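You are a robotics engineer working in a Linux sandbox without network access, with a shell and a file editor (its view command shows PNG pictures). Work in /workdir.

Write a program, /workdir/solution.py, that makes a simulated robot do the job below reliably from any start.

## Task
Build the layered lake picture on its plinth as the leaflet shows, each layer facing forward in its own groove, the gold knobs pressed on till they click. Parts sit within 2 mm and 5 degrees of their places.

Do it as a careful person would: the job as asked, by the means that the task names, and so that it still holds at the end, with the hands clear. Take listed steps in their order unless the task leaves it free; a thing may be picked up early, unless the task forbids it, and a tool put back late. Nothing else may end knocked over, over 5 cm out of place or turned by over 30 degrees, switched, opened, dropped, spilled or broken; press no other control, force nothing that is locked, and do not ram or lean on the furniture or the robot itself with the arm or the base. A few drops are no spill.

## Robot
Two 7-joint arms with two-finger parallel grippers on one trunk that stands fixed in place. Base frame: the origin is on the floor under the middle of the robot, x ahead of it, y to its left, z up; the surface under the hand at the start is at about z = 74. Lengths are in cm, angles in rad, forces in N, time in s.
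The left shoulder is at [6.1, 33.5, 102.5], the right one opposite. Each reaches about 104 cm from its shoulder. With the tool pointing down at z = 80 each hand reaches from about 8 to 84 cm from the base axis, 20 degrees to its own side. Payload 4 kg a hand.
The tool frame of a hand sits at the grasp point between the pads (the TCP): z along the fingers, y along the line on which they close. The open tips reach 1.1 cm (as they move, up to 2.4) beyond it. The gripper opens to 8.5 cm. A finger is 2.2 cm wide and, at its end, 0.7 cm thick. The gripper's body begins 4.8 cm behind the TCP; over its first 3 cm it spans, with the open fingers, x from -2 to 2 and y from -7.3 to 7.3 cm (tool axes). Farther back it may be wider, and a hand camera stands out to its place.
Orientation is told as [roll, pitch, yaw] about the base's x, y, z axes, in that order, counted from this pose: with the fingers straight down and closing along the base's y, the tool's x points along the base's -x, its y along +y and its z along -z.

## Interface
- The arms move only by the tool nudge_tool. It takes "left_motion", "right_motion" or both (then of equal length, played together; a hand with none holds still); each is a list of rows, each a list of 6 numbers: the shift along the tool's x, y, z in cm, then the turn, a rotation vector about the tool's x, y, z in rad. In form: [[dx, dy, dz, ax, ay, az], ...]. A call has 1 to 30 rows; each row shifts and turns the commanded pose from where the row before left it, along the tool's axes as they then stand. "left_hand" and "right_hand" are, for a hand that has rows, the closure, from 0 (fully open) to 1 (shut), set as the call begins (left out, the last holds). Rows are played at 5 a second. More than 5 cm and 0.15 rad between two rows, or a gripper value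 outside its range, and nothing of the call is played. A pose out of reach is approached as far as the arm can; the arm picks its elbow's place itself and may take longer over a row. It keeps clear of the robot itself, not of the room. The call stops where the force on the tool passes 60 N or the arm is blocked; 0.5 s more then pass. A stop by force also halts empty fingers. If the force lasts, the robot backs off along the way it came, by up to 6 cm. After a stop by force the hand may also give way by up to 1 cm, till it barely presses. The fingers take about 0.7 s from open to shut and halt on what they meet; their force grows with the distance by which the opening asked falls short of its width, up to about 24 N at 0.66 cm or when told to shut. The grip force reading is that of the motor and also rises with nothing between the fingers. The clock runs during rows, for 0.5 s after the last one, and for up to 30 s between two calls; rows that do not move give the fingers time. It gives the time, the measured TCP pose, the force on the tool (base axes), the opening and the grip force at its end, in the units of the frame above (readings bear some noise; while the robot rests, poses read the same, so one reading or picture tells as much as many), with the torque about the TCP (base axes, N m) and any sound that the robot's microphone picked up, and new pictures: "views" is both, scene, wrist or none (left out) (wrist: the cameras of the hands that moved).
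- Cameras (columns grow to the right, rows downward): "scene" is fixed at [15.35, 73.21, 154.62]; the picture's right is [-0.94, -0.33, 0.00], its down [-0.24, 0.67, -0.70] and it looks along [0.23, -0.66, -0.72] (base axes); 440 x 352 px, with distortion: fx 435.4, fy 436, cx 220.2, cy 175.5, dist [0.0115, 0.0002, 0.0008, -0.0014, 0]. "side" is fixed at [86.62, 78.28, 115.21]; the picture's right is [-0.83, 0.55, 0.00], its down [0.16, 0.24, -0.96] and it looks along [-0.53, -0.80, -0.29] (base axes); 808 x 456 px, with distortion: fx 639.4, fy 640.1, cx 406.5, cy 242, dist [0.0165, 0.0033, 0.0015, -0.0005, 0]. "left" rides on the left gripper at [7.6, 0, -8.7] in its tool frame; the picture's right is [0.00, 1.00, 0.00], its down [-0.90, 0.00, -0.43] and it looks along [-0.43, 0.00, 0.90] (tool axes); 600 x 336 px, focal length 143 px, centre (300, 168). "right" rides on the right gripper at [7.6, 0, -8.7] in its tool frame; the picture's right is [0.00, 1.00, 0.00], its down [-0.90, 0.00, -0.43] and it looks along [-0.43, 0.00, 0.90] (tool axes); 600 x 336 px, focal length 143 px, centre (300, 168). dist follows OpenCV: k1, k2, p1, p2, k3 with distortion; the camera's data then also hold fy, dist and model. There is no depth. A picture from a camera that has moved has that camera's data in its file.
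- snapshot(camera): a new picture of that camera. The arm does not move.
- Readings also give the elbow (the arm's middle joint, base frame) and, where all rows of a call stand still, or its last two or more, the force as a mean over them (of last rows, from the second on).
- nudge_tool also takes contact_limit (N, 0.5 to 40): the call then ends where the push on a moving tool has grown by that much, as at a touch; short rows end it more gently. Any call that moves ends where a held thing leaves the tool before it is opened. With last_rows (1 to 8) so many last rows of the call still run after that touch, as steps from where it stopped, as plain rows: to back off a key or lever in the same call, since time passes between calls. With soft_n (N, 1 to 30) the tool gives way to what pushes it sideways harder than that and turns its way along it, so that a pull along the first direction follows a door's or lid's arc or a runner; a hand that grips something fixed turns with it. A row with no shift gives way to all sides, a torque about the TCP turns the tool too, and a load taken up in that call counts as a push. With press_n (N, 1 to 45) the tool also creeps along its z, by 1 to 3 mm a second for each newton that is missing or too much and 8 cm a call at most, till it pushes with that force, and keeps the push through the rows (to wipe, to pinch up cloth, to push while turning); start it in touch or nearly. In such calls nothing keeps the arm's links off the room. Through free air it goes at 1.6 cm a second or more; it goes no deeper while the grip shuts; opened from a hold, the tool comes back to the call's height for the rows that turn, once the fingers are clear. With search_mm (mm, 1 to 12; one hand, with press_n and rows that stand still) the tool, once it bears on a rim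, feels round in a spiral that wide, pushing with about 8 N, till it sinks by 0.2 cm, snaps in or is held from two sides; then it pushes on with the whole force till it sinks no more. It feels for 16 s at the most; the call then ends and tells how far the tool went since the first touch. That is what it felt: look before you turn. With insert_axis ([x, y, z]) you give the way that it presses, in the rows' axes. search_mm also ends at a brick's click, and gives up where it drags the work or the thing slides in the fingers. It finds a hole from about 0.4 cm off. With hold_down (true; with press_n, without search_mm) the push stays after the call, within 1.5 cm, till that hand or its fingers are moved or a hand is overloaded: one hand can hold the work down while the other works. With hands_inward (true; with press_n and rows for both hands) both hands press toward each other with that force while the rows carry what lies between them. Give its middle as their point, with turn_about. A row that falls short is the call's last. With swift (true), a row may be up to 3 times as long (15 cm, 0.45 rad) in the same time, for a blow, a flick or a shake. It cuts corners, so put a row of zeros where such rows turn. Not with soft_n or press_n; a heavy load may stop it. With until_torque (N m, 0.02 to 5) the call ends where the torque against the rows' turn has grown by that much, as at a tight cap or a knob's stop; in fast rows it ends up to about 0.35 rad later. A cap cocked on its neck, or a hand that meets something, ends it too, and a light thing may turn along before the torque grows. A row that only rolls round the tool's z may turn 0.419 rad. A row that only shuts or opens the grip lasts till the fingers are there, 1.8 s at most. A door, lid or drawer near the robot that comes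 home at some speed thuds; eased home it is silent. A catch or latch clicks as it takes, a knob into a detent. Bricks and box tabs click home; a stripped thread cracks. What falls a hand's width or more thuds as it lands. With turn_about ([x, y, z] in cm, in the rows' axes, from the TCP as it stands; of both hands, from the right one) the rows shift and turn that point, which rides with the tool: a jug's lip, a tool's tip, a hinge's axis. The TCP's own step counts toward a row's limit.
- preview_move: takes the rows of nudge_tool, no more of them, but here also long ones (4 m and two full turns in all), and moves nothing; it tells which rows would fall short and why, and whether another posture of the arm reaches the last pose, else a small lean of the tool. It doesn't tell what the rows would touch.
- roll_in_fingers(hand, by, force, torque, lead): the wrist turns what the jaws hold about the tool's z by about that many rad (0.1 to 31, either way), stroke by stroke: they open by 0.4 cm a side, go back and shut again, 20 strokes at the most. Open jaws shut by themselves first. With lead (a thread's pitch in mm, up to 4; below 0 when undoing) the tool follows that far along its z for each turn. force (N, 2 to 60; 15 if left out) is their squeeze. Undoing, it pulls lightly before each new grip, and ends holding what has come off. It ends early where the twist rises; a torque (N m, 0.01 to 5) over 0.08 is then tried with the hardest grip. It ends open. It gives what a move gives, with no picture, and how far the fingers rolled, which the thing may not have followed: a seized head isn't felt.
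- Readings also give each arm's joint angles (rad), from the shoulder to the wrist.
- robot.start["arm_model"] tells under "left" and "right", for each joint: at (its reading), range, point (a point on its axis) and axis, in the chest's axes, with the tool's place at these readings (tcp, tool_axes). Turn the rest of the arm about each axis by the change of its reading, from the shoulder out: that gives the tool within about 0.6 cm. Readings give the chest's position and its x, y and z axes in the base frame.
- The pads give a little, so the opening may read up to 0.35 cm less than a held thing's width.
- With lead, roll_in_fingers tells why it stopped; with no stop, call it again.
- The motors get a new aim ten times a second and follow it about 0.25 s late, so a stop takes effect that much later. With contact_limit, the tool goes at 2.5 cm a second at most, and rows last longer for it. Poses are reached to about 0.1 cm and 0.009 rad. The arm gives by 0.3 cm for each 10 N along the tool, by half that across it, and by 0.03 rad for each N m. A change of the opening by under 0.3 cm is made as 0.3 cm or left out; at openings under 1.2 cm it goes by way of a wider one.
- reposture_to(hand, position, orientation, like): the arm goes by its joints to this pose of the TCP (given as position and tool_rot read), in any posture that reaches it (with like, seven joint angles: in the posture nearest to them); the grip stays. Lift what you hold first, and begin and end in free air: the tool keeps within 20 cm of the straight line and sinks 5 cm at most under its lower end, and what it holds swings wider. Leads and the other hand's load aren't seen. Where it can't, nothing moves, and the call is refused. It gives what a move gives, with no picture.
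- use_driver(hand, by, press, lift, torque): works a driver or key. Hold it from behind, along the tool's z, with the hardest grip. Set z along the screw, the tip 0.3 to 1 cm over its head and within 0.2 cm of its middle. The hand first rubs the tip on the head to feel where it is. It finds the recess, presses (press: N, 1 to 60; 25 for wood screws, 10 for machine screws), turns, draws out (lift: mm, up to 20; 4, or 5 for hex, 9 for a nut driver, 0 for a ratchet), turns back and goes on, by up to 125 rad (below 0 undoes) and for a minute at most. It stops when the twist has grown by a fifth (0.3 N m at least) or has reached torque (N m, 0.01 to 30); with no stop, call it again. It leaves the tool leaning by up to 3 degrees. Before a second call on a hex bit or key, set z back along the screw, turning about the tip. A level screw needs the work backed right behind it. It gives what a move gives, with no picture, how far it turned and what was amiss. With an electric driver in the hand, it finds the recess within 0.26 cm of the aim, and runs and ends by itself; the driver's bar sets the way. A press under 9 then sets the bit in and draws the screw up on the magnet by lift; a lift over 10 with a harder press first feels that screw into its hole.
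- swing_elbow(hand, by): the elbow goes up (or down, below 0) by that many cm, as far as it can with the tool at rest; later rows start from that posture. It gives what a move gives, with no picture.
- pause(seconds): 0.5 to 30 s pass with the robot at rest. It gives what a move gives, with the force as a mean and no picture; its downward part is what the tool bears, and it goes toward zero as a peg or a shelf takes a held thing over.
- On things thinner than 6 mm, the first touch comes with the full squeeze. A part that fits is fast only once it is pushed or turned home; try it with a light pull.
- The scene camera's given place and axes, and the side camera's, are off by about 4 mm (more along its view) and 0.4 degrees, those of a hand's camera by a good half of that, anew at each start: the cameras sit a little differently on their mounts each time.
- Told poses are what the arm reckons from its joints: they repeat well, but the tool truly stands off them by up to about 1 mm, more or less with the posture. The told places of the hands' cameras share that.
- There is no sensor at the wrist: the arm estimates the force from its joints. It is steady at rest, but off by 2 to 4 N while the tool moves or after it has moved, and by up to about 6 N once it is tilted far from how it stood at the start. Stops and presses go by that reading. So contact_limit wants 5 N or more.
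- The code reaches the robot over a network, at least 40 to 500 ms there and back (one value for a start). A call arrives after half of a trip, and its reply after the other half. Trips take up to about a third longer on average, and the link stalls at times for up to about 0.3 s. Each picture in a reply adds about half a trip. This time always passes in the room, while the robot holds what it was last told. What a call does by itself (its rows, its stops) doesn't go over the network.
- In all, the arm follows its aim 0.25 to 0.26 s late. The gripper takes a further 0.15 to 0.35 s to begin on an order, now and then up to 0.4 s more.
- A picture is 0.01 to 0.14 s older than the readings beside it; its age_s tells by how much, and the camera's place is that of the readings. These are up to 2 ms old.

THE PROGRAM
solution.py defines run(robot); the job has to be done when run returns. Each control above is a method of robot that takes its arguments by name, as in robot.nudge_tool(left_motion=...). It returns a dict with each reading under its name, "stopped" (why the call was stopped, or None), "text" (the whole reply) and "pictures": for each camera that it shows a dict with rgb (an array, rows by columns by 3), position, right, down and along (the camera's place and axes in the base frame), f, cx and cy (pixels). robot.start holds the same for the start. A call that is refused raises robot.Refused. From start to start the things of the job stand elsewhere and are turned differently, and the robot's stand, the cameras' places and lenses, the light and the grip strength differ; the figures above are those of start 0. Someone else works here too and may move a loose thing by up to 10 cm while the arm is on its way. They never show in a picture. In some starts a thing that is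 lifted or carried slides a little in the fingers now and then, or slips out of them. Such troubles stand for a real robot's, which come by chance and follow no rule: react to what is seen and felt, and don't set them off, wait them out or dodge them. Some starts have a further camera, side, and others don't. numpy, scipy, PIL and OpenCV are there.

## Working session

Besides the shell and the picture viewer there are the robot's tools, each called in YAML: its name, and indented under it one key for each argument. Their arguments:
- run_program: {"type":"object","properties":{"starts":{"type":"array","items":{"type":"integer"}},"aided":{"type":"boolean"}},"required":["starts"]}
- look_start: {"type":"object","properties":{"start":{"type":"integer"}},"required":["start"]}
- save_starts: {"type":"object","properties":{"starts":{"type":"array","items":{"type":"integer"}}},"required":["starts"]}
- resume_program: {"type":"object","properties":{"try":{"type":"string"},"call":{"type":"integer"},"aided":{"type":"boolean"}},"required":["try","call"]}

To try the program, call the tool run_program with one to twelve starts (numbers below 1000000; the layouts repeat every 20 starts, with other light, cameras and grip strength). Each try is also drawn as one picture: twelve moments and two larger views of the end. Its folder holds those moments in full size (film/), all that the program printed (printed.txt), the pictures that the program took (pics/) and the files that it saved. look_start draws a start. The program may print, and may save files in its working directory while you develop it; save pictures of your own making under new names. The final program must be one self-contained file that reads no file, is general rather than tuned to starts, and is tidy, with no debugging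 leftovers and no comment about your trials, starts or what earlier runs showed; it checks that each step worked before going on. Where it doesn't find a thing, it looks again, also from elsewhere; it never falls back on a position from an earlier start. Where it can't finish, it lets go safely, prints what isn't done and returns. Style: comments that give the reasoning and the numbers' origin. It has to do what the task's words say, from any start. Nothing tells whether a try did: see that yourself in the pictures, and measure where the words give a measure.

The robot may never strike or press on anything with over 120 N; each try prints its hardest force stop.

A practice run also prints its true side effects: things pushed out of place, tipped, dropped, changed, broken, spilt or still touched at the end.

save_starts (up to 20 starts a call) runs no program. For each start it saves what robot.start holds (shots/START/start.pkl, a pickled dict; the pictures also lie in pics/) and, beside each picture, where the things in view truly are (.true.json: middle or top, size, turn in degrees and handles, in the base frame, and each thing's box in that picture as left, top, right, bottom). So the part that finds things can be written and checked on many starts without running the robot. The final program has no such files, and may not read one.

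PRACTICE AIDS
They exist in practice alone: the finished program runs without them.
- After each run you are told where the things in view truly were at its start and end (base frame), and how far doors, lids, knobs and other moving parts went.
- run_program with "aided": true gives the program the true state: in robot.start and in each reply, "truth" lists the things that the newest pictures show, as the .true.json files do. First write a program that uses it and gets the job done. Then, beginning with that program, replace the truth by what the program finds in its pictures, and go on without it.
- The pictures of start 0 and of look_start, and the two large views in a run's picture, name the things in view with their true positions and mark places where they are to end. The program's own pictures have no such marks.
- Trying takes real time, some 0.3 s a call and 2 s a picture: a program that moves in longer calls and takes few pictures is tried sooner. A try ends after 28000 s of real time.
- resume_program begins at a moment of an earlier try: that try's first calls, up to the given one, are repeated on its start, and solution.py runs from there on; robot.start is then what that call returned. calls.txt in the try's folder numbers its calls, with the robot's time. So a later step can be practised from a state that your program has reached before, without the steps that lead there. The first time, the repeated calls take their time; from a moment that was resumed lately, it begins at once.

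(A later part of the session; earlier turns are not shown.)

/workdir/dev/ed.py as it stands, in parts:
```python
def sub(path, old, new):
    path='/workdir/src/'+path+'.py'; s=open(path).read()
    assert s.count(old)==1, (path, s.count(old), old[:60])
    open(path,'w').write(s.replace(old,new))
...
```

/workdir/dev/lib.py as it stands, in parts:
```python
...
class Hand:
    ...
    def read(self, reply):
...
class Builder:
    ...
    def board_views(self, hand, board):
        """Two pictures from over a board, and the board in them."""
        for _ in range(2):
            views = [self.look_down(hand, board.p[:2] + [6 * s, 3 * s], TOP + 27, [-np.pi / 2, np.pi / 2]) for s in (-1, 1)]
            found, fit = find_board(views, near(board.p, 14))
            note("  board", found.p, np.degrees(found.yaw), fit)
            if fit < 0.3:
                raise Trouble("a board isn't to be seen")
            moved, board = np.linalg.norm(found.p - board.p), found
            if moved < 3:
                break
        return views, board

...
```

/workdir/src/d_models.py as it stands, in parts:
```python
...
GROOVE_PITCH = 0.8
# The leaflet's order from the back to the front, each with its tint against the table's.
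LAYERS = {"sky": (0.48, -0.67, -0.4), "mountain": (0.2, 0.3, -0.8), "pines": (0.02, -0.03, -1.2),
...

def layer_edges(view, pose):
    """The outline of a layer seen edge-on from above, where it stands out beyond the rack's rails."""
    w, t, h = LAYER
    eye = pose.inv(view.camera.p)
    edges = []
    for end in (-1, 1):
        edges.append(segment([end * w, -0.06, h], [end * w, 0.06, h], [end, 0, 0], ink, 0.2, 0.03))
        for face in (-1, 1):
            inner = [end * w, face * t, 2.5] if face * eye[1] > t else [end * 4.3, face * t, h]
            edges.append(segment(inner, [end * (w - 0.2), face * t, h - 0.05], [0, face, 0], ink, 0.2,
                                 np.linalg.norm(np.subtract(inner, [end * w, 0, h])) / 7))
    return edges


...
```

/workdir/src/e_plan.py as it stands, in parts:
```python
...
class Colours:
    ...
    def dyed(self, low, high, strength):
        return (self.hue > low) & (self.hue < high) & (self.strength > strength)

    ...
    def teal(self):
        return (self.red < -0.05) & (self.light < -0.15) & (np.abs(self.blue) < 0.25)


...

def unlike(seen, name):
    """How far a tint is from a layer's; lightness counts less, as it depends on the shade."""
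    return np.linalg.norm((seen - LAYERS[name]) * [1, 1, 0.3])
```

```bash
cd /workdir; cat src/o_small.py
```

```text
    # ---- knobs and roses

    def obstacles(self):
        """What the gripper has to keep off, but for the table and the small loose things."""
        x, y, z = PLINTH
        # The leaflet leans back by some 30 degrees from a foot that lies 16 cm or more beyond the boards' middle.
        leaflet = Pose([self.leaflet_x, self.plinth.p[1], TABLE], turn([0, 0.5, 0]))
        return [Box(self.plinth, [-x, -y, -z], [x, y, 0]),
                Box(self.plinth * Pose([0, SLOT[1], 0]), [-PLATE[0], -PANEL[1], 0], [PLATE[0], PANEL[1], PANEL[2] + PLATE[2]]),
                Box(self.board, np.negative(BOARD), [*BOARD[:2], 0]),
                Box(self.rack_board, np.negative(BOARD), [*BOARD[:2], 1.2]),
                Box(leaflet, [0, -32, 0], [30, 32, 32]),
                Box(Pose([0, self.right.chain.wall, 0]), [0, -50, 0], [150, 0, 200]),
                *(Box(Pose(hand.chain.points[1]), [-9, -9, -40], [9, 9, 10]) for hand in (self.left, self.right)),
                *(Box(self.plinth * seat, [-1, -1, 0], [1, 1, height]) for seat, height in self.crowns)]

    def close_looks(self, hand, point, taken):
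        """Pictures of a point from three sides and from 15 cm up; from sides other than those already taken."""
        boxes, hull = self.obstacles(), np.r_[BODY, finger_points(6, 7)]
        options, extra = [], []
        for z in (15, 20, 24):
            for yaw in np.arange(12) * np.pi / 6:
                poses = [camera_over(point + about_z(yaw) @ [x, y, 0], point[2] + z, yaw) for x, y in ((2, -8), (-7, 0), (2, 8))]
                poses = [pose for pose in poses if clearance(pose(hull), boxes) > 1.2 and self.effort(hand, [pose]) < np.inf
                         and not any(box.hides(pose(MOUNT.p), point[None], 1.3)[0] for box in boxes[1:2])]
                ways = [pose for a, b in zip(poses, poses[1:]) for pose in hand.line(b, 2, a)]
                if len(poses) > 1 and all(clearance(pose(hull), boxes) > 0.8 for pose in ways):
                    options.append(poses)
                    extra.append(z + 6 * (3 - len(poses)) + sum(8 * np.cos(yaw - view.tool.yaw) ** 2 for view in taken[:1]))
            if sum(len(poses) == 3 for poses in options) > 4:
                break
        try:
            poses = self.easiest(hand, options, lambda poses: poses, np.array(extra))
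        except Trouble:
            return []
        self.approach(hand, poses[0], 7.0)
        views = [hand.look()]
        for pose in poses[1:]:
            hand.move(pose)
            views.append(hand.look())
        return views

    def approach(self, hand, goal, opening=None):
        """Go to a pose: low, if the way there is free, else over the frame."""
        low = max(min(hand.aim.p[2], goal.p[2] + 4), goal.p[2], TABLE + 8)
        way, hull = hand.route(goal, low, hand.aim, hand.q), np.r_[BODY, finger_points(2, 7), [[0, 0, 5]]]
        boxes = self.obstacles()
        free = way and all(clearance(pose(hull), boxes) > 1.5 for pose in way[0] if pose.p[2] >= low - 0.01)
        hand.travel(goal, low if free else hand.safe, opening)

    def inspect(self, hand, kind, point):
        """Look closely at a spot. Returns the pose of the part there and the ground round it, or None."""
        views = []
        for _ in range(3):
            views += self.close_looks(hand, point, views)
            outlines = [o for o in (Outline(view, point, kind, hand.table) for view in views) if 1.5 < o.area < 7]
            if len(outlines) < 2 or (kind is not PinkRose and (goldness(outlines) > 0) != (kind is Knob)):
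                note("  not", kind.name, point, len(outlines), len(outlines) > 1 and goldness(outlines))
                return None
            pose, cost, lead = pose_small(outlines, kind, point)
            note("  small", kind.name, views[-1].index, pose([0, 0, 1 if kind is Knob else 1.3]), pose.R[:, 2], "cost %.2f lead %.2f" % (cost, lead))
            point = pose([0, 0, kind.middle])
            if cost > 2.2:                # not the same in all pictures: it may have been moved meanwhile
                views = []
            elif lead > 0.3 or len(views) > 3:
                # What rests on a level top has that top's height, which is known better than it is seen.
                gap = LEVELS - lowest(pose, kind)
                gap = gap[np.abs(gap).argmin()]
                pose = pose.raised(gap * (-0.2 < gap < 0.45))
                return pose, Ground([outline.view for outline in outlines] + [self.overview], pose, kind)
        return None

    def locate(self, hand, kind):
        """Find a loose part of this kind, from one high place after another."""
        middle = (self.plinth.p[:2] + self.board.p[:2]) / 2
        places = [middle + [-4, 0], middle + [8, 0], self.plinth.p[:2] + [-8, 14], self.plinth.p[:2] + [8, 12],
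                  self.board.p[:2] + [-8, -14]]
        tried = []
        for place in [None] * (self.overview is not None) + places:
            if place is not None:
                self.overview = self.look_down(hand, place, TOP + 26, [0, np.pi])
            for point in small_spots(self.overview, kind, self.obstacles()[1:2], middle):
                taken = tried + self.emptied * (place is None) + [(self.plinth * seat).p for seat, _ in self.crowns]
                if not 12 < point[0] < self.leaflet_x + 3 or any(np.linalg.norm((point - other)[:2]) < 2 for other in taken):
                    continue
                found = self.inspect(hand, kind, point)
                if found:
                    self.emptied.append(point)
                    return found
                tried.append(point)
            if place is not None:
                self.emptied = []
        raise Awkward("no loose %s is to be seen" % kind.name)

    def lookout(self, kind, tool):
        """Where the hand stops to look, on its way to this pose at a seat."""
        if kind is Knob:                # the camera right above the pin
            return (tool * Pose(-MOUNT.p * [1, 1, 0])).raised(3.5)
        return tool.shifted(self.plinth.R @ [0, -3.5, PEG + 2.2])       # the rose out of the hole's way

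    def plan_carry(self, hand, kind, part, ground, goals, doubt):
        """How to carry a round part to one of the goals: (pick, put, grip), or None.

        The tool leans against the part's axis; about that axis it is free to turn, at both ends.
        At most doubt points of the gripper may lie where the pictures leave open if there is room.
        """
        boxes, best = self.obstacles(), (np.inf, None)
        fingers, wide = finger_points(kind.width, kind.width + 1.2), finger_points(kind.width, kind.width + 2) * [1.4, 1, 1]
        spins = [flat(0, 0, 0, yaw) for yaw in np.radians(np.arange(0, 360, 20))]
        seat = self.plinth.inv(goals[0].p)
        seat = abs(seat[0]) < PLINTH[0] and abs(seat[1]) < PLINTH[1]

        def ends(places, grip, seat):
            found = []
            for place in (place * spin for place in places for spin in spins):
                tool = place * grip
                if tool.R[2, 2] > -np.cos(0.9) or abs(tool.R[2, 1]) > 0.35:
                    continue
                ceiling = min(map(hand.chain.ceiling, [tool, self.lookout(kind, tool)] if seat else [tool]))
                rise = ceiling - max(tool.p[2], TOP * seat)
                room = clearance(tool(BODY), boxes) if rise > 5 else 0
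                q = hand.chain.posture(tool.raised(2), margin=0.25) if room > 0.7 and self_clear(tool) else None
                if q is not None and (seat or ground.occupied(tool(BODY)) <= doubt / 8):
                    cost = 4 * max(abs(q[6]) - 2.2, 0) + 30 * bool(q[2]) + 30 * (1 + tool.R[2, 2]) + 20 * abs(tool.R[2, 1])
                    crowd = 0 if seat else ground.occupied(tool(wide))
                    cost += 60 * sum(np.linalg.norm(miss.p - tool.p) < 2 and abs(miss.R[:, 1] @ tool.R[:, 1]) > 0.9
                                     and miss.R[:, 2] @ tool.R[:, 2] > 0.95 for miss in self.misses)
                    found.append((cost + 6 * max(2 - room, 0) + 0.3 * max(10 - rise, 0) + 0.3 * crowd, q[6], place))
            return found

        def free(ends, grip, seat):
            return [end for end in ends for points in [(end[2] * grip)(fingers)]
                    if clearance(points, boxes) > 0.12 and (seat or ground.occupied(points) <= doubt)]

        tilts = np.radians([tilt_of(part), tilt_of(goals[0])])
        families = [(30 * (1 - np.cos(abs(lean) - tilts)).max(), round_grips(kind, lean))
                    for lean in np.radians(sorted(np.arange(-172.5, 181, 7.5), key=abs))
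                    if np.abs(abs(lean) - tilts).max() < 0.9]
        if kind is Knob and np.abs(np.cos(tilts)).max() < 0.1:
            families += [(0, end_grips(yaw)) for yaw in (0, np.pi)]
        for least, grips in families:
            if not grips or least + 8 * grips[0][0] > best[0]:
                continue
            picks = ends([part], grips[len(grips) // 3][1], False)
            puts = ends(goals, grips[len(grips) // 3][1], seat) if picks else []
            for flaw, grip in grips if puts else []:
                if 8 * flaw > best[0]:
                    break
                starts = free(picks, grip, False)
                pairs = [(a[0] + b[0] + 8 * flaw + 0.7 * abs(a[1] - b[1]) + 0.5 * abs(a[1] - hand.q[6] - hand.q[2]), (a[2], b[2], grip))
                         for b in (free(puts, grip, seat) if starts else []) for a in starts]
                best = min([best] + pairs, key=lambda option: option[0])
        return best[1]

    def take_small(self, hand, kind, part, grip):
        self.approach(hand, (part * grip).raised(3.5), kind.width + 1.2)
        shift = seen_shift(hand, hand.look(), kind, part)
        note("  before grip", shift)
        if shift is None or np.linalg.norm(shift) > 0.6:
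            raise Trouble("the %s isn't where it was" % kind.name)
        self.misses.append(part * grip)
        held = self.take(hand, part, grip, kind.width, frail=kind is not Knob)
        self.misses.pop()
        hand.safe = CLEAR + 2
        hand.move((hand.aim.raised(2), 0.7))
        return held

    def free_spot(self, hand, heir, point, shunned):
        """A place near the point with bare, level ground all round, that the hand reaches and that suits the heir."""
        colours = self.overview.colours
        bare = np.where(footprint(self.board, BOARD[0] + 1, BOARD[1] + 1),
                        *(plan(self.overview, ground, TABLE + 0.4) > 0.5 for ground in (colours.plain, colours.table)))
        on = footprint(self.board, BOARD[0] - 3, BOARD[1] - 3)
        off = ~footprint(self.board, BOARD[0] + 3, BOARD[1] + 3) & ~footprint(self.rack_board, BOARD[0] + 3, BOARD[1] + 3)
        room = ndimage.distance_transform_edt(ndimage.binary_closing(bare)) * CELL * (on | off)

        def distance(other):
            return np.linalg.norm(GRID - other[:2], axis=-1)

        for other in shunned:
            room[near(other, 6)] = 0
        cost = (0.2 * distance(point) + np.abs(distance(heir.chain.points[1]) - 40) + 8 * np.maximum(6 - room, 0)
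                + 3 * np.maximum(distance(hand.chain.points[1]) - 64, 0)
                + 2 * np.maximum(np.abs(distance(self.plinth.p) - 28) - 6, 0) + 2 * np.maximum(34 - GRID[..., 0], 0)
                + 2 * np.maximum(GRID[..., 0] + 12 - self.leaflet_x, 0) + 10 * ~on + 1000 * (room < 2.5))
        at = np.unravel_index(cost.argmin(), cost.shape)
        if room[at] < 2.5:
            raise Trouble("there is no free place on the table")
        return np.r_[GRID[at], TABLE + BOARD[2] * on[at]]

    @staticmethod
    def resting(kind, spot, tilt, heading):
        pose = along(tilted(tilt, heading))
        return pose.shifted(spot - [*pose([0, 0, kind.middle])[:2], lowest(pose, kind) - 0.05])

    def put_down(self, hand, kind, goal):
        """Set a held knob or rose down, the tool at this pose, and draw back."""
        hand.travel(goal.raised(2.2), hand.safe)
        hand.touch(goal.p[2])
        hand.let_go(kind.width + 0.9, 4)

    def plan_step(self, hand, kind, part, ground, goal, shunned):
        """The next carry, (pick, put, grip), and the hand that is to go on from there; None if it ends at the goal."""
        def carry(hand, part, goals):
            return self.plan_carry(hand, kind, part, ground, goals, doubt) if goals else None

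        def lying(part):                # only a standing knob can be held deep enough in the pads for its pin
            return kind is Knob and tilt_of(part) > 20

        def onward(hand, part):
            return carry(hand, part, [self.resting(kind, spots[hand], 0, 0) if lying(part) else goal])

        here, other = part([0, 0, kind.middle]), self.other(hand)
        shunned.append(here)
        spots = {heir: self.free_spot(hand, heir, here, shunned) for heir in (hand, other)}
        for doubt in (0, 8, 32):
            way = onward(hand, part)
            if way:
                return way, hand if lying(part) else None
            if all(np.linalg.norm(here - point) > 2 for point in self.passed_on) and onward(other, part):
                self.passed_on.append(here)
                raise Awkward("the %s is easier for the other hand" % kind.name)
            for heir, spot in spots.items():
                for tilt in kind.rests:
                    rests = {heading: self.resting(kind, spot, tilt, heading) for heading in range(0, 360 if tilt else 1, 45)}
                    way = carry(hand, part, list(rests.values())) and carry(hand, part, [
                        rest for heading, rest in rests.items() if onward(heir, self.resting(kind, spot, min(tilt, 90), heading))])
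                    if way:
                        return way, heir
        raise Awkward("the %s can't be gripped as it lies" % kind.name)

    def fetch_small(self, hand, kind, goal):
        """Pick up a part in a grip that will do at the goal; one that lies awkwardly is first turned over."""
        found, shunned = self.locate(hand, kind), []
        for _ in range(4):
            (pick, put, grip), heir = self.plan_step(hand, kind, *found, goal, shunned)
            note("  way", heir and heir.side, put.p, "lean %.0f pick %.0f put %.0f" % (180 - tilt_of(grip), 180 - tilt_of(pick * grip), 180 - tilt_of(put * grip)), grip.R[2, 0] < 0, grip.inv([0, 0, np.mean(kind.flank)]))
            held = self.take_small(hand, kind, pick, grip)
            if heir is None:
                return held, put
            self.put_down(hand, kind, put * held.inv)
            self.emptied = [point for point in self.emptied if np.linalg.norm(point - put.p) > 4]
            if heir is not hand:
                raise Awkward("the %s is easier for the other hand" % kind.name)
            found = self.inspect(hand, kind, put([0, 0, kind.middle]))
            if found is None:
                raise Trouble("the %s has rolled away" % kind.name)
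        raise Awkward("the %s can't be gripped as it lies" % kind.name)

    def place_knob(self, hand, seat):
        """Put a knob loosely over its pin. Returns the tool's pose there and the middle of the knob's top."""
        top = Pose([0, SLOT[1], PANEL[2] + PLATE[2]])
        held, put = self.fetch_small(hand, Knob, self.plinth * seat)
        grip = (self.plinth * seat).inv * put * held.inv
        # The frame has some play on the plinth, so the pin is found from the plate, seen from right above it.
        view = self.hover(hand, lambda plinth: self.lookout(Knob, plinth * seat * grip), held, [-1, -1, 0], [1, 1, 3.5])
        plate, fit = refine([view], self.plinth * top, fitted_plate_edges, [0.15, 0.15, 0.03, 0, 0, 0.01], (3, 1.5))
        note("  plate", view.index, fit.x[:3], np.degrees(fit.x[5]), fit.error[:2], fit.count, fit.sought)
        home = plate * top.inv * seat * grip
        depth = PIN - PLATE[2]
        # A touch off the pin's middle tells how far the knob has slid in the pads.
        aside = home.shifted(0.35 * home.R[:, 1])
        hand.move(aside.raised(3.5), aside.raised(depth + 2))
        rim = hand.touch(home.p[2] + depth - 0.25)
        note("  rim %.2f" % (rim - home.p[2] - depth))
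        # The hole has under 1 mm of play and the arm scatters by half that, so the nearest places get two goes.
        if not hand.feed(home, rim, max(rim - depth, home.p[2]) + 0.2, pattern(0.11, 0.25) + pattern(0.1, 0.42)):
            raise Trouble("the knob doesn't go on its pin")
        middle = np.r_[(hand.pose * held).p[:2], (self.plinth * seat).p[2] + Knob.height]
        hand.let_go(Knob.width + 0.8, 3.5)
        return home, middle

    def set_knob(self, hand, sign):
        seat = Pose([sign * SLOT[0], SLOT[1], PANEL[2] + PLATE[2]])
        tool, middle = self.place_knob(hand, seat)
        # The pads would slide along the knob before it clicks, so their tips press it home.
        for _ in range(2):
            high = hand.feel(tool, middle, 0.7)
            note("  top %.2f" % high)
            if high < -0.35:
                raise Trouble("the knob isn't on its pin")
            clicked = any(hand.press(force) for force in (16, 22, 30))
            note("  pressed", clicked, hand.pose.p - tool.p)
            hand.move(hand.aim.raised(4))
            if clicked:
                self.crowns.append((seat, Knob.height))
                return
        raise GiveUp("the knob doesn't click")

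    def set_rose(self, hand, kind, sign):
        seat = Pose([sign * ROSE_HOLE[0], ROSE_HOLE[1], -PEG])
        # The pads reach past the flower for a surer hold; the rose drops the last 0.55 cm by itself.
        held, put = self.fetch_small(hand, kind, (self.plinth * seat).raised(0.55))
        grip = (self.plinth * seat).inv * put.raised(-0.55) * held.inv
        view = self.hover(hand, lambda plinth: self.lookout(kind, plinth * seat * grip),
                          held, [-1.2, -1.2, -1], [1.2, 1.2, kind.height])
        plinth, fit = refine([view], self.plinth, plinth_edges, [0.15, 0.15, 0.03, 0, 0, 0.01], (3, 1.5), self.boxes)
        note("  front", view.index, fit.x[:3], np.degrees(fit.x[5]), fit.error[:2], fit.count, fit.sought)
        home = plinth * seat * grip
        # A touch beside the hole tells how far the rose has slid in the pads.
        aside = home.shifted(-sign * plinth.R[:, 0])
        hand.move(aside.raised(PEG + 2.2))
        rim = hand.touch(home.p[2] + PEG - 0.25)
        note("  rim %.2f" % (rim - home.p[2] - PEG))
        end = max(rim - PEG, home.p[2] + 0.55) + 0.05
        if not hand.feed(home, rim, end, [np.zeros(3)]):
            hand.press(9, 2, search_mm=4)
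            note("  search", hand.pose.p - home.p, "%.2f %.2f" % (rim - hand.pose.p[2], rim - end))
            if hand.pose.p[2] > rim - 0.6 * (rim - end) and not hand.feed(home, rim, end, pattern(0.11, 0.4)):
                raise Trouble("the %s doesn't go into its hole" % kind.name)
        hand.let_go(kind.width + 0.6, 3)
        high = hand.feel(home, (plinth * seat)([0, 0, kind.height]), 0.7)
        note("  rose top %.2f" % high)
        if high > 0.15:
            hand.press(8)
            note("  pressed", hand.pose.p - home.p)
        hand.move(hand.aim.raised(4))
        if high < -0.35:
            raise Trouble("the %s isn't in its hole" % kind.name)
        self.crowns.append((seat, kind.height))

    # ---- the whole job

    def recover(self, hand):
        """After a failed step: put back what the hand holds, and take the hand up."""
        if hand.origin and hand.width > 0.15:
            place, opening = hand.origin
            try:
                hand.travel(place.raised(5), hand.safe)
            except Trouble:
                place = place.at_height(TABLE + 2.5)        # then wherever it is, but set down, not dropped
            hand.touch(place.p[2])
            hand.let_go(opening, 4)
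        hand.origin, hand.safe, self.overview = None, CLEAR, None
        # Where the other arm or a joint's stop is in the way, the hand rises nearer to its own side.
        inward = unit((hand.chain.points[1] + [36, 0, 0] - hand.aim.p) * [1, 1, 0])
        for shift in (0, 5, 10):
            with suppress(Awkward):
                pose = hand.aim.shifted(shift * inward)
                return hand.move(pose.at_height(max(pose.p[2], min(CLEAR, hand.chain.ceiling(pose)))))

    def attempt(self, step, hand, *arguments):
        """Do a step; where it fails, start it afresh. A knob or rose may then go to the other hand."""
        small = step in (self.set_knob, self.set_rose)
        for _ in range(9 if small else 5):
            try:
                self.use(hand)
                note("==", step.__name__, arguments, hand.side, hand.robot.n, "t%.0f" % hand.robot.t)
                return step(hand, *arguments)
            except FAILURES as why:
                reason = why
                note("!!", step.__name__, why, hand.robot.n, traceback.format_exc()[-400:] * (not isinstance(why, Trouble)))
                print("!!", step.__name__, why)
                with suppress(*FAILURES):
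                    hand.look()
                    self.recover(hand)
                if small and isinstance(why, Awkward):
                    hand = self.other(hand)
        raise GiveUp(reason)

    def build(self):
        right, left = self.right, self.left
        steps = [("the look at the kit", self.survey, right),
                 ("the first side", self.set_side, right),
                 ("the second side", self.set_side, right),
                 *(("the %s layer" % name, self.set_layer, left, name) for name in LAYERS),
                 ("the top plate", self.set_plate, right),
                 ("the left knob", self.set_knob, right, -1),
                 ("the right knob", self.set_knob, right, 1),
                 ("the green rose", self.set_rose, right, GreenRose, 1),
                 ("the pink rose", self.set_rose, right, PinkRose, -1)]
        for number, (_, *step) in enumerate(steps):
            try:
                self.attempt(*step)
            except GiveUp as why:
                print("Stopped: %s. Not done: %s." % (why, ", ".join(name for name, *_ in steps[number:])))
                break
        else:
            print("The lake picture is built.")
        for hand in (self.left, self.right):
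            with suppress(*FAILURES):
                self.park(hand)
```

```bash
cd /workdir; cat src/f_small.py; cat dev/rec.py dev/e9.py dev/e12.py dev/e13.py dev/e15.py
```

```text
# ---------------------------------------------------------------- knobs and roses

def rings(profile, n=24):
    """Points on circles about the z axis, one circle for each (radius, height)."""
    angle = np.arange(n) * 2 * np.pi / n
    return np.concatenate([np.c_[r * np.cos(angle), r * np.sin(angle), np.full(n, z)] for r, z in profile])


def along(axis, p=(0, 0, 0)):
    """A frame with this z axis and a level y axis."""
    heading, tilt = np.arctan2(axis[1], axis[0]), np.arccos(np.clip(axis[2], -1, 1))
    return Pose(p, about_z(heading) @ turn([0, tilt, 0]))


PEG = 1.3                                                 # the length of a rose's peg
LEVELS = TABLE + np.array([0, BOARD[2], PLINTH[2]])       # what a small part may rest on


class Knob:
    """A round part's frame lies at the end that goes first onto its seat; z runs to its top."""
    name, hues = "gold knob", (-95, -58)
    width, height = 1.9, 2.0            # between the pads; from end to end
    middle = 1.0                        # height of the coloured body's middle
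    body = rings([(0.95, 0), (0.95, 1.7), (0.86, 1.91), (0.65, 2.0)])
    blur = np.full(len(body), 0.04)     # how far the outline may stray from these points
    peg, solid = None, body
    flank = (0.0, 1.8)                  # from where to where the pads can bear on it
    rests = (0, 90)                     # the ways in which it can safely be put down, the best first
    tilts = (0, 90, 180)                # the ways in which it can rest on a level top


class PinkRose:
    name, hues = "pink rose", (0, 50)
    width, height, middle = 2.2, 2.6, 1.9
    body = rings([(0.88, 1.3), (1.15, 2.3), (0.6, 2.6)])
    blur = np.repeat([0.04, 0.15, 0.15], 24)        # the disc under the petals is truly round
    peg = rings([(0.29, 0), (0.29, 1.3)], 8)
    solid = np.r_[peg, rings([(0.88, 1.3), (1.1, 1.5), (1.1, 2.6)])]
    flank = (1.5, 2.6)
    rests = (62, 90, 114)                           # from 114 degrees it rolls over on its side
    tilts = (0, 62, 90, 180)


class GreenRose(PinkRose):
    name, hues = "green rose", (-100, -62)


class Outline:
    """The blob of a small part's colour round a point in a picture, enlarged for finer edges."""
    ZOOM = 3
    WAYS = rings([(1, 0)])[:, :2]

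    def __init__(self, view, point, kind, table):
        self.view = view
        self.scale = self.ZOOM * view.f / view.camera.inv(point)[2]        # enlarged pixels per cm
        half = int(3.6 * self.scale)
        self.corner = view.pixels(point) - half / self.ZOOM
        steps = np.arange(2 * half + 1) / self.ZOOM
        self.colours = Colours(view.sample(self.corner + np.stack(np.meshgrid(steps, steps), -1)), table)
        self.wood = self.colours.dyed(-62, -20, 0.16)
        dyed = ndimage.binary_opening(self.colours.dyed(*kind.hues, 0.24), iterations=2)
        blobs, _ = ndimage.label(ndimage.binary_closing(dyed, iterations=2))
        rows, columns = np.indices(blobs.shape)
        shares = np.bincount(blobs[np.hypot(rows - half, columns - half) < 1.6 * self.scale])
        shares[0] = 0
        self.mask = ndimage.binary_fill_holes(blobs == shares.argmax()) & (shares.max() > 0)
        self.area = self.mask.sum() / self.scale ** 2
        if self.mask.any():
            self.reach = (np.argwhere(self.mask)[:, ::-1] @ self.WAYS.T).max(0) + 0.5

    def pixels(self, points):
        return (self.view.pixels(points) - self.corner) * self.ZOOM

    def drawn(self, points):
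        hull = cv2.convexHull(np.round(self.pixels(points) * 16).astype(np.int32))
        return cv2.fillConvexPoly(np.zeros(self.mask.shape, np.uint8), hull, 1, shift=4) > 0

    def equations(self, pose, kind):
        """For each way out of the blob: how a shift moves the model's outline, and how far it has to go."""
        world = pose(kind.body)
        reach = self.pixels(world) @ self.WAYS.T
        outermost = reach.argmax(0)
        middle = pose([0, 0, kind.middle])
        slopes = (self.pixels(middle + 0.01 * np.eye(3)) - self.pixels(middle)) / 0.01
        return np.c_[self.WAYS @ slopes.T, self.reach - reach.max(0)] / (kind.blur[outermost, None] * self.scale)

    def mismatch(self, pose, kind):
        """The area (square cm) on which picture and model disagree, less what speaks for the model."""
        body = self.drawn(pose(kind.body))
        wrong = (body ^ self.mask).sum() / self.scale ** 2
        facing = unit(pose.p - self.view.camera.p) @ pose.R[:, 2]       # 1 if the lower end faces the camera
        if kind.peg is None:
            # A knob's hole is far darker than the face round it.
            hole, face = (np.median(self.view.sample(self.pixels(pose(rings([(r, 0)], 8))), self.colours.light))
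                          for r in (0.12, 0.68))
            return wrong - 4 * max(facing - 0.1, 0) * (min(face - hole, 1.0) - 0.3)
        # A peg is a thin strip of wood; wood that goes on beside it is something else.
        free = ~body | (facing > 0)
        peg = self.drawn(pose(kind.peg)) & free
        beside = self.drawn(pose(kind.peg * [2.6, 2.6, 1])) & free & ~peg
        score = (peg & ~self.wood).sum() - (peg & self.wood).sum() + (beside & self.wood).sum()
        return wrong + 2 * score / self.scale ** 2


def fit_small(outlines, kind, middle, axis):
    """The pose with this axis that fits the outlines best."""
    pose = along(axis, middle - kind.middle * axis)
    for _ in range(3):
        rows = np.concatenate([outline.equations(pose, kind) for outline in outlines])
        weight = 1 / np.sqrt(1 + (rows[:, 3:] / 2) ** 2)
        pose = pose.shifted(np.linalg.lstsq(rows[:, :3] * weight, rows[:, 3] * weight[:, 0], rcond=0.02)[0])
    return pose


def lowest(pose, kind):
    return pose(kind.solid)[:, 2].min()


def pose_small(outlines, kind, middle):
    """Try the ways in which the part can rest. Returns the best pose, its cost and its lead over any unlike one."""
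    def trial(tilt, heading):
        pose = fit_small(outlines, kind, middle, tilted(tilt, heading))
        afloat = max(np.abs(LEVELS - lowest(pose, kind)).min() - 0.3, 0)
        return np.mean([outline.mismatch(pose, kind) for outline in outlines]) + 2 * afloat, tilt, heading, pose

    trials = [trial(tilt, heading) for tilt in kind.tilts for heading in range(0, 360 if 0 < tilt < 180 else 1, 15)]
    _, tilt, heading, _ = min(trials, key=lambda t: t[0])
    cost, _, _, pose = min((trial(tilt, heading + more) for more in range(-9, 10, 3)), key=lambda t: t[0])
    rival = min(t[0] for t in trials if t[3].R[:, 2] @ pose.R[:, 2] < 0.5)
    return pose, cost, rival - cost


def goldness(outlines):
    """Above 0 for a knob, below for the green rose: their hues are close, but the knob is redder."""
    colours = np.concatenate([o.colours.tint[ndimage.binary_erosion(o.mask, iterations=5)] for o in outlines])
    bright = colours[colours[:, 2] >= np.median(colours[:, 2])]
    return np.median(bright[:, 0] + 0.2 * bright[:, 1]) - 0.11


def small_spots(view, kind, boxes, middle):
    """Where blobs of about this part's colour and size lie on the table, the likeliest first."""
    colours = view.colours
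    blobs, _ = ndimage.label(ndimage.binary_opening(colours.dyed(*kind.hues, 0.25), np.ones((2, 2))))
    spots = []
    for number, window in enumerate(ndimage.find_objects(blobs), 1):
        pixels = np.argwhere(blobs[window] == number) + [window[0].start, window[1].start]
        pixel = pixels.mean(0)[::-1]
        if view.rays(pixel)[2] > -0.2:
            continue
        point = view.on_level(pixel, TABLE + 1.7)
        area = len(pixels) * (view.camera.inv(point)[2] / view.f) ** 2
        if 1.2 < area < 12 and len(pixels) > 0.35 * blobs[window].size and view.shows(point[None], boxes, 0)[0]:
            red, blue, _ = np.median(colours.tint[tuple(pixels.T)], 0)
            gold = red + 0.2 * blue > 0.11
            other = kind is not PinkRose and gold != (kind is Knob)
            spots.append((np.linalg.norm(point[:2] - middle) + 25 * other, point))
    return [point for cost, point in sorted(spots, key=lambda spot: spot[0]) if cost < 75]


# ---------------------------------------------------------------- room for the gripper

def filled(low, high, spacing):
    """Points through a box and through its mirror image across the tool's y."""
    steps = [np.linspace(a, b, int(np.ceil((b - a) / spacing)) + 1) for a, b in zip(low, high)]
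    points = np.stack(np.meshgrid(*steps), -1).reshape(-1, 3)
    return np.r_[points, points * [1, -1, 1]]


def finger_points(width, opening):
    """The pads and the links behind them, all the way from this opening to a part's width."""
    near, far, tip = width / 2 + 0.1, opening / 2, finger_reach(width)
    return np.r_[filled([-1.1, near, tip - 2], [1.1, far + 0.66, tip], 0.7),
                 filled([-0.7, far + 1.35, tip - 2], [0.7, far + 1.35, tip - 0.65], 0.7)]


# Linkage, body, camera, the box opposite it and the wrist, from the description and from pictures of the hand.
BODY = np.r_[filled([-2, 0, -4.8], [2, 4.5, -1.3], 1.5), filled([-2, 0, -8.5], [2, 7.3, -4.8], 2),
             filled([4, 0, -11.5], [9.7, 4.5, -8.5], 2), filled([-5.6, 0, -12.5], [-4, 3, -8.5], 2),
             rings([(4.5, z) for z in (-8.5, -10.5, -13, -16)] + [(7, z) for z in range(-19, -38, -3)], 12)]


def clearance(points, boxes):
    return min(points[:, 2].min() - TABLE, *(box.distance(points).min() for box in boxes))


class Ground:
    """What the pictures show of the other loose things round a small part."""

    def __init__(self, views, pose, kind):
        self.maps = []
        for view in views:
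            # 1 for bare ground, -1 for a thing, 0 for the part itself and for deep shade.
            colours = view.colours
            marks = np.float32(colours.strength < 0.15) * (colours.light > -1.6) - (colours.strength > 0.2)
            own = cv2.convexHull(np.round(view.pixels(pose(kind.solid * [1.25, 1.25, 1]))).astype(np.int32))
            self.maps.append((view, cv2.fillConvexPoly(marks, own, 0)))

    def occupied(self, points):
        """How many points may lie in a thing: no picture shows bare ground behind them, and some show a thing."""
        points = points[points[:, 2] < TABLE + 3.5]
        bare, thing = np.zeros((2, len(points)), bool)
        for view, marks in self.maps if len(points) else []:
            pixels = view.pixels(points)
            seen = view.sample(pixels[:, None], marks)[:, 0] * view.inside(pixels)
            bare |= seen > 0.5
            thing |= seen < -0.5
        return (thing & ~bare).sum()


def round_grips(kind, lean):
    """Tool poses in a round part's frame at this lean, each with its flaw: the less it holds, the more."""
    tip, grips = finger_reach(kind.width), []
    flank = np.linspace([0, 0, kind.flank[0]], [0, 0, kind.flank[1]], 20)
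    for across in (0, 0.4, -0.4, 0.8, -0.8):
        for depth in np.arange(-0.3, 1.7, 0.15):
            grip = hand_down(flank.mean(0), 0, lean) * Pose([across, 0, depth - tip])
            local = grip.inv(flank)
            held = np.ptp(kind.flank) * ((np.abs(local[:, 0]) < 1.1) & (local[:, 2] < tip)).mean()
            if held > 0.55:
                grips.append((2 * (np.ptp(kind.flank) - held) - depth + abs(across), grip))
    return sorted(grips, key=lambda grip: grip[0])


def end_grips(yaw):
    """A lying knob can also be taken by its two ends, though only to be laid down elsewhere."""
    middle = Pose([0, 0, Knob.middle], turn([0, np.pi / 2, 0]) @ about_z(yaw + np.pi / 2))
    return sorted(((1.5 - depth + abs(across), middle * Pose([across, 0, depth - finger_reach(Knob.height)]))
                   for depth in (0.7, 0.3) for across in (0, 0.4, -0.4, 0.8, -0.8)), key=lambda grip: grip[0])


def self_clear(tool):
    """Whether the wrist, 31 cm behind the TCP, stays well off the robot's trunk."""
    return tool([0, 0, -31])[0] > 17


def tilted(tilt, heading):
    """The direction that is tilted from the vertical by so many degrees, toward a heading."""
    return about_z(np.radians(heading)) @ turn([0, np.radians(tilt), 0]) @ UP


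def tilt_of(pose):
    return np.degrees(np.arccos(np.clip(pose.R[2, 2], -1, 1)))


def seen_shift(hand, view, kind, pose):
    """How far a small part is seen from this pose, across the line of sight; None if it isn't seen."""
    middle = pose([0, 0, kind.middle])
    outline = Outline(view, middle, kind, hand.table)
    return fit_small([outline], kind, middle, pose.R[:, 2]).p - pose.p if outline.area > 1 else None


def pattern(spacing, radius):
    """Level shifts on a honeycomb, the nearest first."""
    steps = np.arange(-8, 9)
    points = [spacing * np.array([i + j / 2, j * np.sqrt(3) / 2, 0]) for i in steps for j in steps]
    return sorted((p for p in points if np.linalg.norm(p) < radius), key=lambda p: np.hypot(p[0], 1.3 * p[1]))


# ---- development only: keep every picture with the truth beside it
import pickle, sys, os, traceback
np.set_printoptions(suppress=True, precision=2, linewidth=200)
LOG = []
TRUTH = {}
NOTES = open('notes.txt', 'w')
def note(*a):
    print(*a, file=NOTES, flush=True)
class Spy:
    def __init__(self, robot):
        self.r = robot; self.start = robot.start; self.Refused = robot.Refused; self.n = 0; self.t = 0
        self.keep(robot.start)
    def keep(self, reply):
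        self.truth = reply.get('truth') or getattr(self, 'truth', None)
        if 'time_s' in reply and 'left_position' in reply: self.arm = reply
        self.t = reply.get('time_s', self.t)
    def __getattr__(self, name):
        def call(**k):
            if name == 'swing_elbow': note('   before swing', np.array(self.arm[k['hand'] + '_joint angles']))
            reply = getattr(self.r, name)(**k); self.n += 1; self.keep(reply); self.last = reply
            if name != 'snapshot' and name != 'preview_move':
                s = 'left' if 'left_motion' in k or k.get('hand') == 'left' else 'right'
                opts = {a: b for a, b in k.items() if not a.endswith('_motion') and a not in ('position', 'like', 'orientation')}
                if name != 'nudge_tool' or reply['stopped'] or 'reach' in reply['text'] or 'heard' in reply['text'] or 'sound' in reply['text']:
                    extra = [l for l in reply['text'].split('\n') if not l.startswith(('left_', 'right_', 'chest', 'time_s'))]
                    note('   #%d t%.0f' % (self.n, self.t), name[:5], s[0], opts, np.array(reply[s + '_position']), 'F', np.array(reply[s + '_force']), 'w', reply[s + '_gripper_width'], ' | '.join(e.split('; the commanded')[0] for e in extra if 'joints allow' not in e)[:230], np.array(reply[s + '_joint angles']) if name != 'nudge_tool' else '')
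            return reply
        return call
_look = Hand.look
def look(self, *a, **k):
    aim = self.aim
    v = _look(self, *a, **k); r = self.robot.last
    f = sys._getframe(1); tag = f.f_code.co_name + '<' + f.f_back.f_code.co_name
    LOG.append(dict(tag=tag, n=self.robot.n, side=self.side, pic=r['pictures'][self.side], ap=aim.p, aR=aim.R, w=self.width, q=self.q,
                    fp=self.fix.p, fR=self.fix.R, truth=r.get('truth'), t=self.robot.t))
    v.index = len(LOG) - 1
    if 0.1 < self.width and self.origin and r.get('truth'):
        t = min((t for t in r['truth'] if 'board' not in t['name'] and 'plinth' not in t['name']), default=None,
                key=lambda t: np.linalg.norm(np.array(t['centre']) - v.tool([0, 0, {12.9: 4.4, 1.4: 4.1}.get(t['size'][0], 1.8)])))
        if t: note('  ~true in hand', v.index, t['name'], v.tool.inv(t['centre']), 'tilt', t['tilt'])
    return v
Hand.look = look
def save():
    pickle.dump(LOG, open('log.pkl', 'wb'))

def run(robot):
    robot=Spy(robot)
    try: Builder(robot).build()
    except Exception:
        note(traceback.format_exc()[-900:]); print('CRASH')
    finally: save()

class Dev(Builder):
    def attempt(self, step, hand, *arguments):
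        if step in (self.set_side, self.set_layer, self.set_plate):
            def once(hand, *a):
                try: return step(hand, *a)
                except Lost:
                    p = hand.pose.p.copy(); note('LOST', step.__name__, a, p); print('LOST', step.__name__, a, p.round(1), hand.robot.n)
                    self.recover(hand)
                    for d in ([-5, 0], [5, 0]): self.look_down(hand, p[:2] + d, TOP + 27)
                    note([t for t in hand.robot.truth if t['tilt'] > 2 and t['size'][0] != 2.4])
                    if a: self.rack_pose = self.rack_pose
            once.__name__ = step.__name__
            try: return super().attempt(once, hand, *arguments)
            except GiveUp as why: print('GAVE UP', why); return
        try: return super().attempt(step, hand, *arguments)
        except GiveUp as why: print('GAVE UP', why)

def run(robot):
    robot=Spy(robot)
    try: Dev(robot).build()
    except Exception:
        note(traceback.format_exc()[-900:]); print('CRASH')
    finally: save()

def run(robot):
    robot=Spy(robot); b=Builder(robot); rng=np.random.default_rng()
    def tr(name):
        return [t for t in robot.truth if t['name'].startswith(name)]
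    def looks(h,p,n=4):
        for d in ([-9,-7],[9,-7],[9,7],[-9,7])[:n]:
            try: b.look_down(h, p[:2]+d, TOP+20)
            except Trouble as why: note('no look',why)
    try:
        b.use(b.right); b.survey(b.right); b.use(b.right); h=b.left; b.use(h)
        k=int(rng.choice([0,1,1,2,2,3,3,4,5,6])); names=list(LAYERS)
        groove=Pose([0,SLOT[1],0])
        for j,name in enumerate(names[:k+1]):
            held=b.take_layer(h,name,groove); h.safe=CLEAR+8.5; h.move((h.aim.raised(1.6),0.8))
            if j<k:
                spot=[(38,24),(56,24),(47,38)][min(j,2)]
                h.travel(hand_down([spot[0],b.rack_board.p[1]+spot[1],97],h.aim.yaw+rng.uniform(-.6,.6)),h.safe)
                h.grip(1.5); h.origin=None; h.safe=CLEAR
                if j<2:
                    p=h.aim.p.copy(); looks(h,p,2); t=tr(name); print('table',t and (t[0]['name'],t[0]['centre'],t[0]['yaw'],t[0]['tilt']),robot.n)
                    if j==1 and t and t[0]['tilt']>80:
                        P=flat(*t[0]['centre'],np.radians(t[0]['yaw'])); out=[]
                        for y in (2.6,-2.6,7):
                            tool=b.easiest(h,[hand_down(P.p,P.yaw+a) for a in (0,np.pi)])
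                            h.travel(tool.at_height(82),82)
                            out.append(h.feel(tool,np.r_[P([0,y,0])[:2],74],0.3,1.2)); h.move(h.aim.raised(3))
                        print('touch',np.array(out))
                continue
            h.move(h.aim.at_height(rng.uniform(90,96)))
            goal=h.aim.at_height(101); side=rng.random()<0.3
            rows=h.line(goal)
            if side:
                h.play(rows); rows=h.line(goal.shifted(14*unit((b.plinth.p-goal.p)*[1,1,0])))
            p=h.aim.p.copy()
            h.play(rows,1.3); h.origin=None; h.safe=CLEAR; h.grip(0); n=robot.n
            pickle.dump(dict(name=name,n=n,plinth=b.plinth.__dict__,board=b.board.__dict__,rack_board=b.rack_board.__dict__,rack_pose=b.rack_pose.__dict__,rack=b.rack,
                 fix={x.side:x.fix.__dict__ for x in (b.left,b.right)},table={x.side:x.table for x in (b.left,b.right)},bias={x.side:x.bias for x in (b.left,b.right)}),open('state.pkl','wb'))
            looks(h,p)
            print('DROP',name,'side' if side else 'up','call',n,[(t['name'],t['centre'],t['yaw'],t['tilt']) for t in robot.truth if t['size'][0]==12.9 and (t['tilt']>1 and t['centre'][2]>74.5 or t['name'].startswith(name))])
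    except Exception:
        note(traceback.format_exc()[-900:]); print('CRASH')
    finally: save()

def run(robot):
    robot=Spy(robot); b=Builder(robot); rng=np.random.default_rng(); S={}
    def looks(h,p):
        for yaw in (0,np.pi/2):
            for s in (-1,1):
                try: b.look_down(h, p[:2]+about_z(yaw)[:2,1]*11*s, TOP+17,[yaw,yaw+np.pi])
                except Trouble as why: note('no look',why)
    def drop(h,name,goal,held,find):
        h.move((h.aim.raised(2),0.8))
        rows=h.route(goal,h.safe,h.aim,h.q); rows=rows[0] if rows else h.line(h.aim.at_height(h.safe))
        k=min(int(rng.integers(2,9)),len(rows)-1); h.play(rows[:k]); w=h.width
        h.play(rows[k:k+3],min(w+1.5,8)); h.origin=None; h.safe=CLEAR; h.grip(0); n=robot.n
        last=h.pose*held
        S[name]=dict(name=name,n=n,last=last.__dict__,plinth=b.plinth.__dict__,board=b.board.__dict__,rack_board=b.rack_board.__dict__,
                 fix={x.side:x.fix.__dict__ for x in (b.left,b.right)},table={x.side:x.table for x in (b.left,b.right)},bias={x.side:x.bias for x in (b.left,b.right)})
        pickle.dump(S,open('state.pkl','wb'))
        looks(h,last.p)
        print('DROP',name,'row',k,'call',n,last.p.round(1),[(t['centre'],t['yaw'],t['tilt']) for t in robot.truth if find in t['name']])
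    try:
        b.use(b.right); b.survey(b.right); b.use(b.left); h=b.right; b.use(h)
        view = b.look_down(h, b.board.p, TOP + 24)
        plate, fit = find_plate([view], footprint(b.plinth, 10, 6.4)); plate = plate.at_height(TABLE + 2.3)
        grips = [hand_down([0, 0, finger_reach(2 * PLATE[1]) - PLATE[2] - 0.6], yaw) for yaw in (0, np.pi)]
        grip=b.easiest(h,grips,lambda g:[plate*g])
        h.travel(plate * grip * Pose([-MOUNT.p[0] + 1, 0, -10]), CLEAR, 6.9)
        plate, fit = refine([h.look()], plate, plate_edges, [0.5, 0.5, 0.3, 0, 0, 0.05])
        held = b.take(h, plate, grip, 2 * PLATE[1]); h.safe=CLEAR+1
        drop(h,'plate',b.easiest(h,[b.plinth*flat(0,0,16,a)*grip for a in (0,np.pi)]),held,'plate')
        slot=flat(SLOT[0],SLOT[1],0,np.pi)
        held=b.take_side(h,slot); h.safe=CLEAR+9
        drop(h,'side',(b.plinth*slot*held.inv).raised(TENON+3.3),held,'side')
    except Exception:
        note(traceback.format_exc()[-900:]); print('CRASH')
    finally: save()
```

```bash
cd /workdir; cat > /tmp/e.py <<'EOF'
exec(open('/workdir/dev/ed.py').read())
sub('e_plan','return (self.hue > low) & (self.hue < high) & (self.strength > strength)','return ((self.hue - low) % 360 < high - low) & (self.strength > strength)')
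sub('e_plan','return (self.red < -0.05) & (self.light < -0.15) & (np.abs(self.blue) < 0.25)','return (self.red < -0.05) & (np.abs(self.blue) < 0.25) & ((self.light < -0.15) | (self.blue - self.red > 0.2))')
s=open('src/e_plan.py').read(); s=s[:s.index('\n\ndef unlike(')]; open('src/e_plan.py','w').write(s)
s=open('src/d_models.py').read(); a=s.index("# The leaflet's order"); b=s.index('\n\ndef layer_edges'); open('src/d_models.py','w').write(s[:a]+s[b:])
sub('m_builder','[6 * s, 3 * s]','[6 * s, 1.5 * s]')
EOF
python3 /tmp/e.py; cat dev/ed.py; tail -5 src/e_plan.py; cat dev/t65.py | head -60; ls dev | tr '\n' ' '
```

```text
def sub(path, old, new):
    path='/workdir/src/'+path+'.py'; s=open(path).read()
    assert s.count(old)==1, (path, s.count(old), old[:60])
    open(path,'w').write(s.replace(old,new))
def between(path, a, b, new):
    path='/workdir/src/'+path+'.py'; s=open(path).read(); i=s.index(a); j=s.index(b,i) if b else len(s)
    open(path,'w').write(s[:i]+new+s[j:])
        if seen.sum() > 8:
            samples.append((abs(eye[1]) / eye[2], np.median(view.sample(view.pixels(bar[seen]), view.colours.tint), 0)))
    if not samples:
        raise Trouble("a layer isn't in sight")
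    return max(samples, key=lambda sample: sample[0])[1]
exec(open('/workdir/dev/vis.py').read()); exec(open('/workdir/dev/fall.py').read())
D=pickle.load(open('dev/drops.pkl','rb')); ims=[]
for key in sys.argv[1:] or D:
    name,E,table,st=D[key]; views=[]
    for e in E:
        v=View(e['pic'],Pose(e['fp'],e['fR']),e['w']); v.colours=Colours(v.rgb,table); views.append(v)
    t=[t for e in E for t in e['truth'] if t['name'].startswith(name)]
    if not t or t[0]['centre'][2]<70: continue
    t=t[0]; t0=time.time()
    S=D[''.join(c for c in key if c.isdigit())][3] if key[:2]!='18' else D['8'][3]; bx=S['board']['p'][0]
    boxes=[Box(Pose([bx+16,S['plinth']['p'][1],TABLE],turn([0,.5,0])),[0,-32,0],[30,32,32]),Box(Pose([bx-21,0,TABLE]),[-200,-200,-1],[0,200,0.5])]
    maps=[stain(v,layer_mask(v.colours,name),boxes) for v in views]
    pose,c=search_pose(views,maps,*layer_points(name),np.mean([v.camera.p for v in views],0))
    def say(pose): return 'err %s tilt %.0f/%d yaw %.0f'%(pose([0,0,4.8])-t['centre'],tilt_of(pose),t['tilt'],(np.degrees(pose.yaw)-t['yaw']+90)%180-90)
    p2,fit=refine(views,pose,lambda v,p: box_outline(v,p,*LAYER_BOX,any_change,0.15),[.3]*3+[.06]*3,(3,2,1.5))
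    print(key,name,len(views),'%.1fs cost %.2f'%(time.time()-t0,c),say(pose),'|',say(p2),'%.2f'%fit.share)
    if len(sys.argv)>1:
        for v,m in list(zip(views,maps))[:4]:
            v.rgb=v.rgb.copy(); v.rgb[m<0]=v.rgb[m<0]*0.5+[127,0,127]; v.rgb[np.isnan(m)]*=[0.5,1,1]
            ims.append(label(crop(v,v.pixels(np.array(t['centre'])),80,60,2,pts=[(v.pixels(p2(rectangle(6.45,0,9.6,12))),(0,255,0))]),key))
if ims: grid(ims[:24],4)
b.sh base.py drops.pkl drops2.pkl e1.py e10.py e11.py e12.py e13.py e14.py e15.py e2.py e3.py e4.py e5.py e6.py e7.py e8.py e9.py ed.py fall.py kin.py lay.py lib.py lint.py mk.sh mont.py n.sh rec.py rect.py res.py slides.py small.pkl t1.py t10.py t11.py t12.py t13.py t14.py t15.py t16.py t17.py t18.py t19.py t2.py t20.py t21.py t22.py t23.py t24.py t25.py t26.py t27.py t28.py t29.py t3.py t30.py t31.py t32.py t33.py t34.py t35.py t36.py t37.py t38.py t39.py t4.py t40.py t41.py t42.py t43.py t44.py t45.py t46.py t47.py t48.py t49.py t5.py t50.py t51.py t52.py t53.py t54.py t6.py t60.py t61.py t62.py t63.py t64.py t65.py t66.py t67.py t7.py t8.py t9.py vis.py 
```

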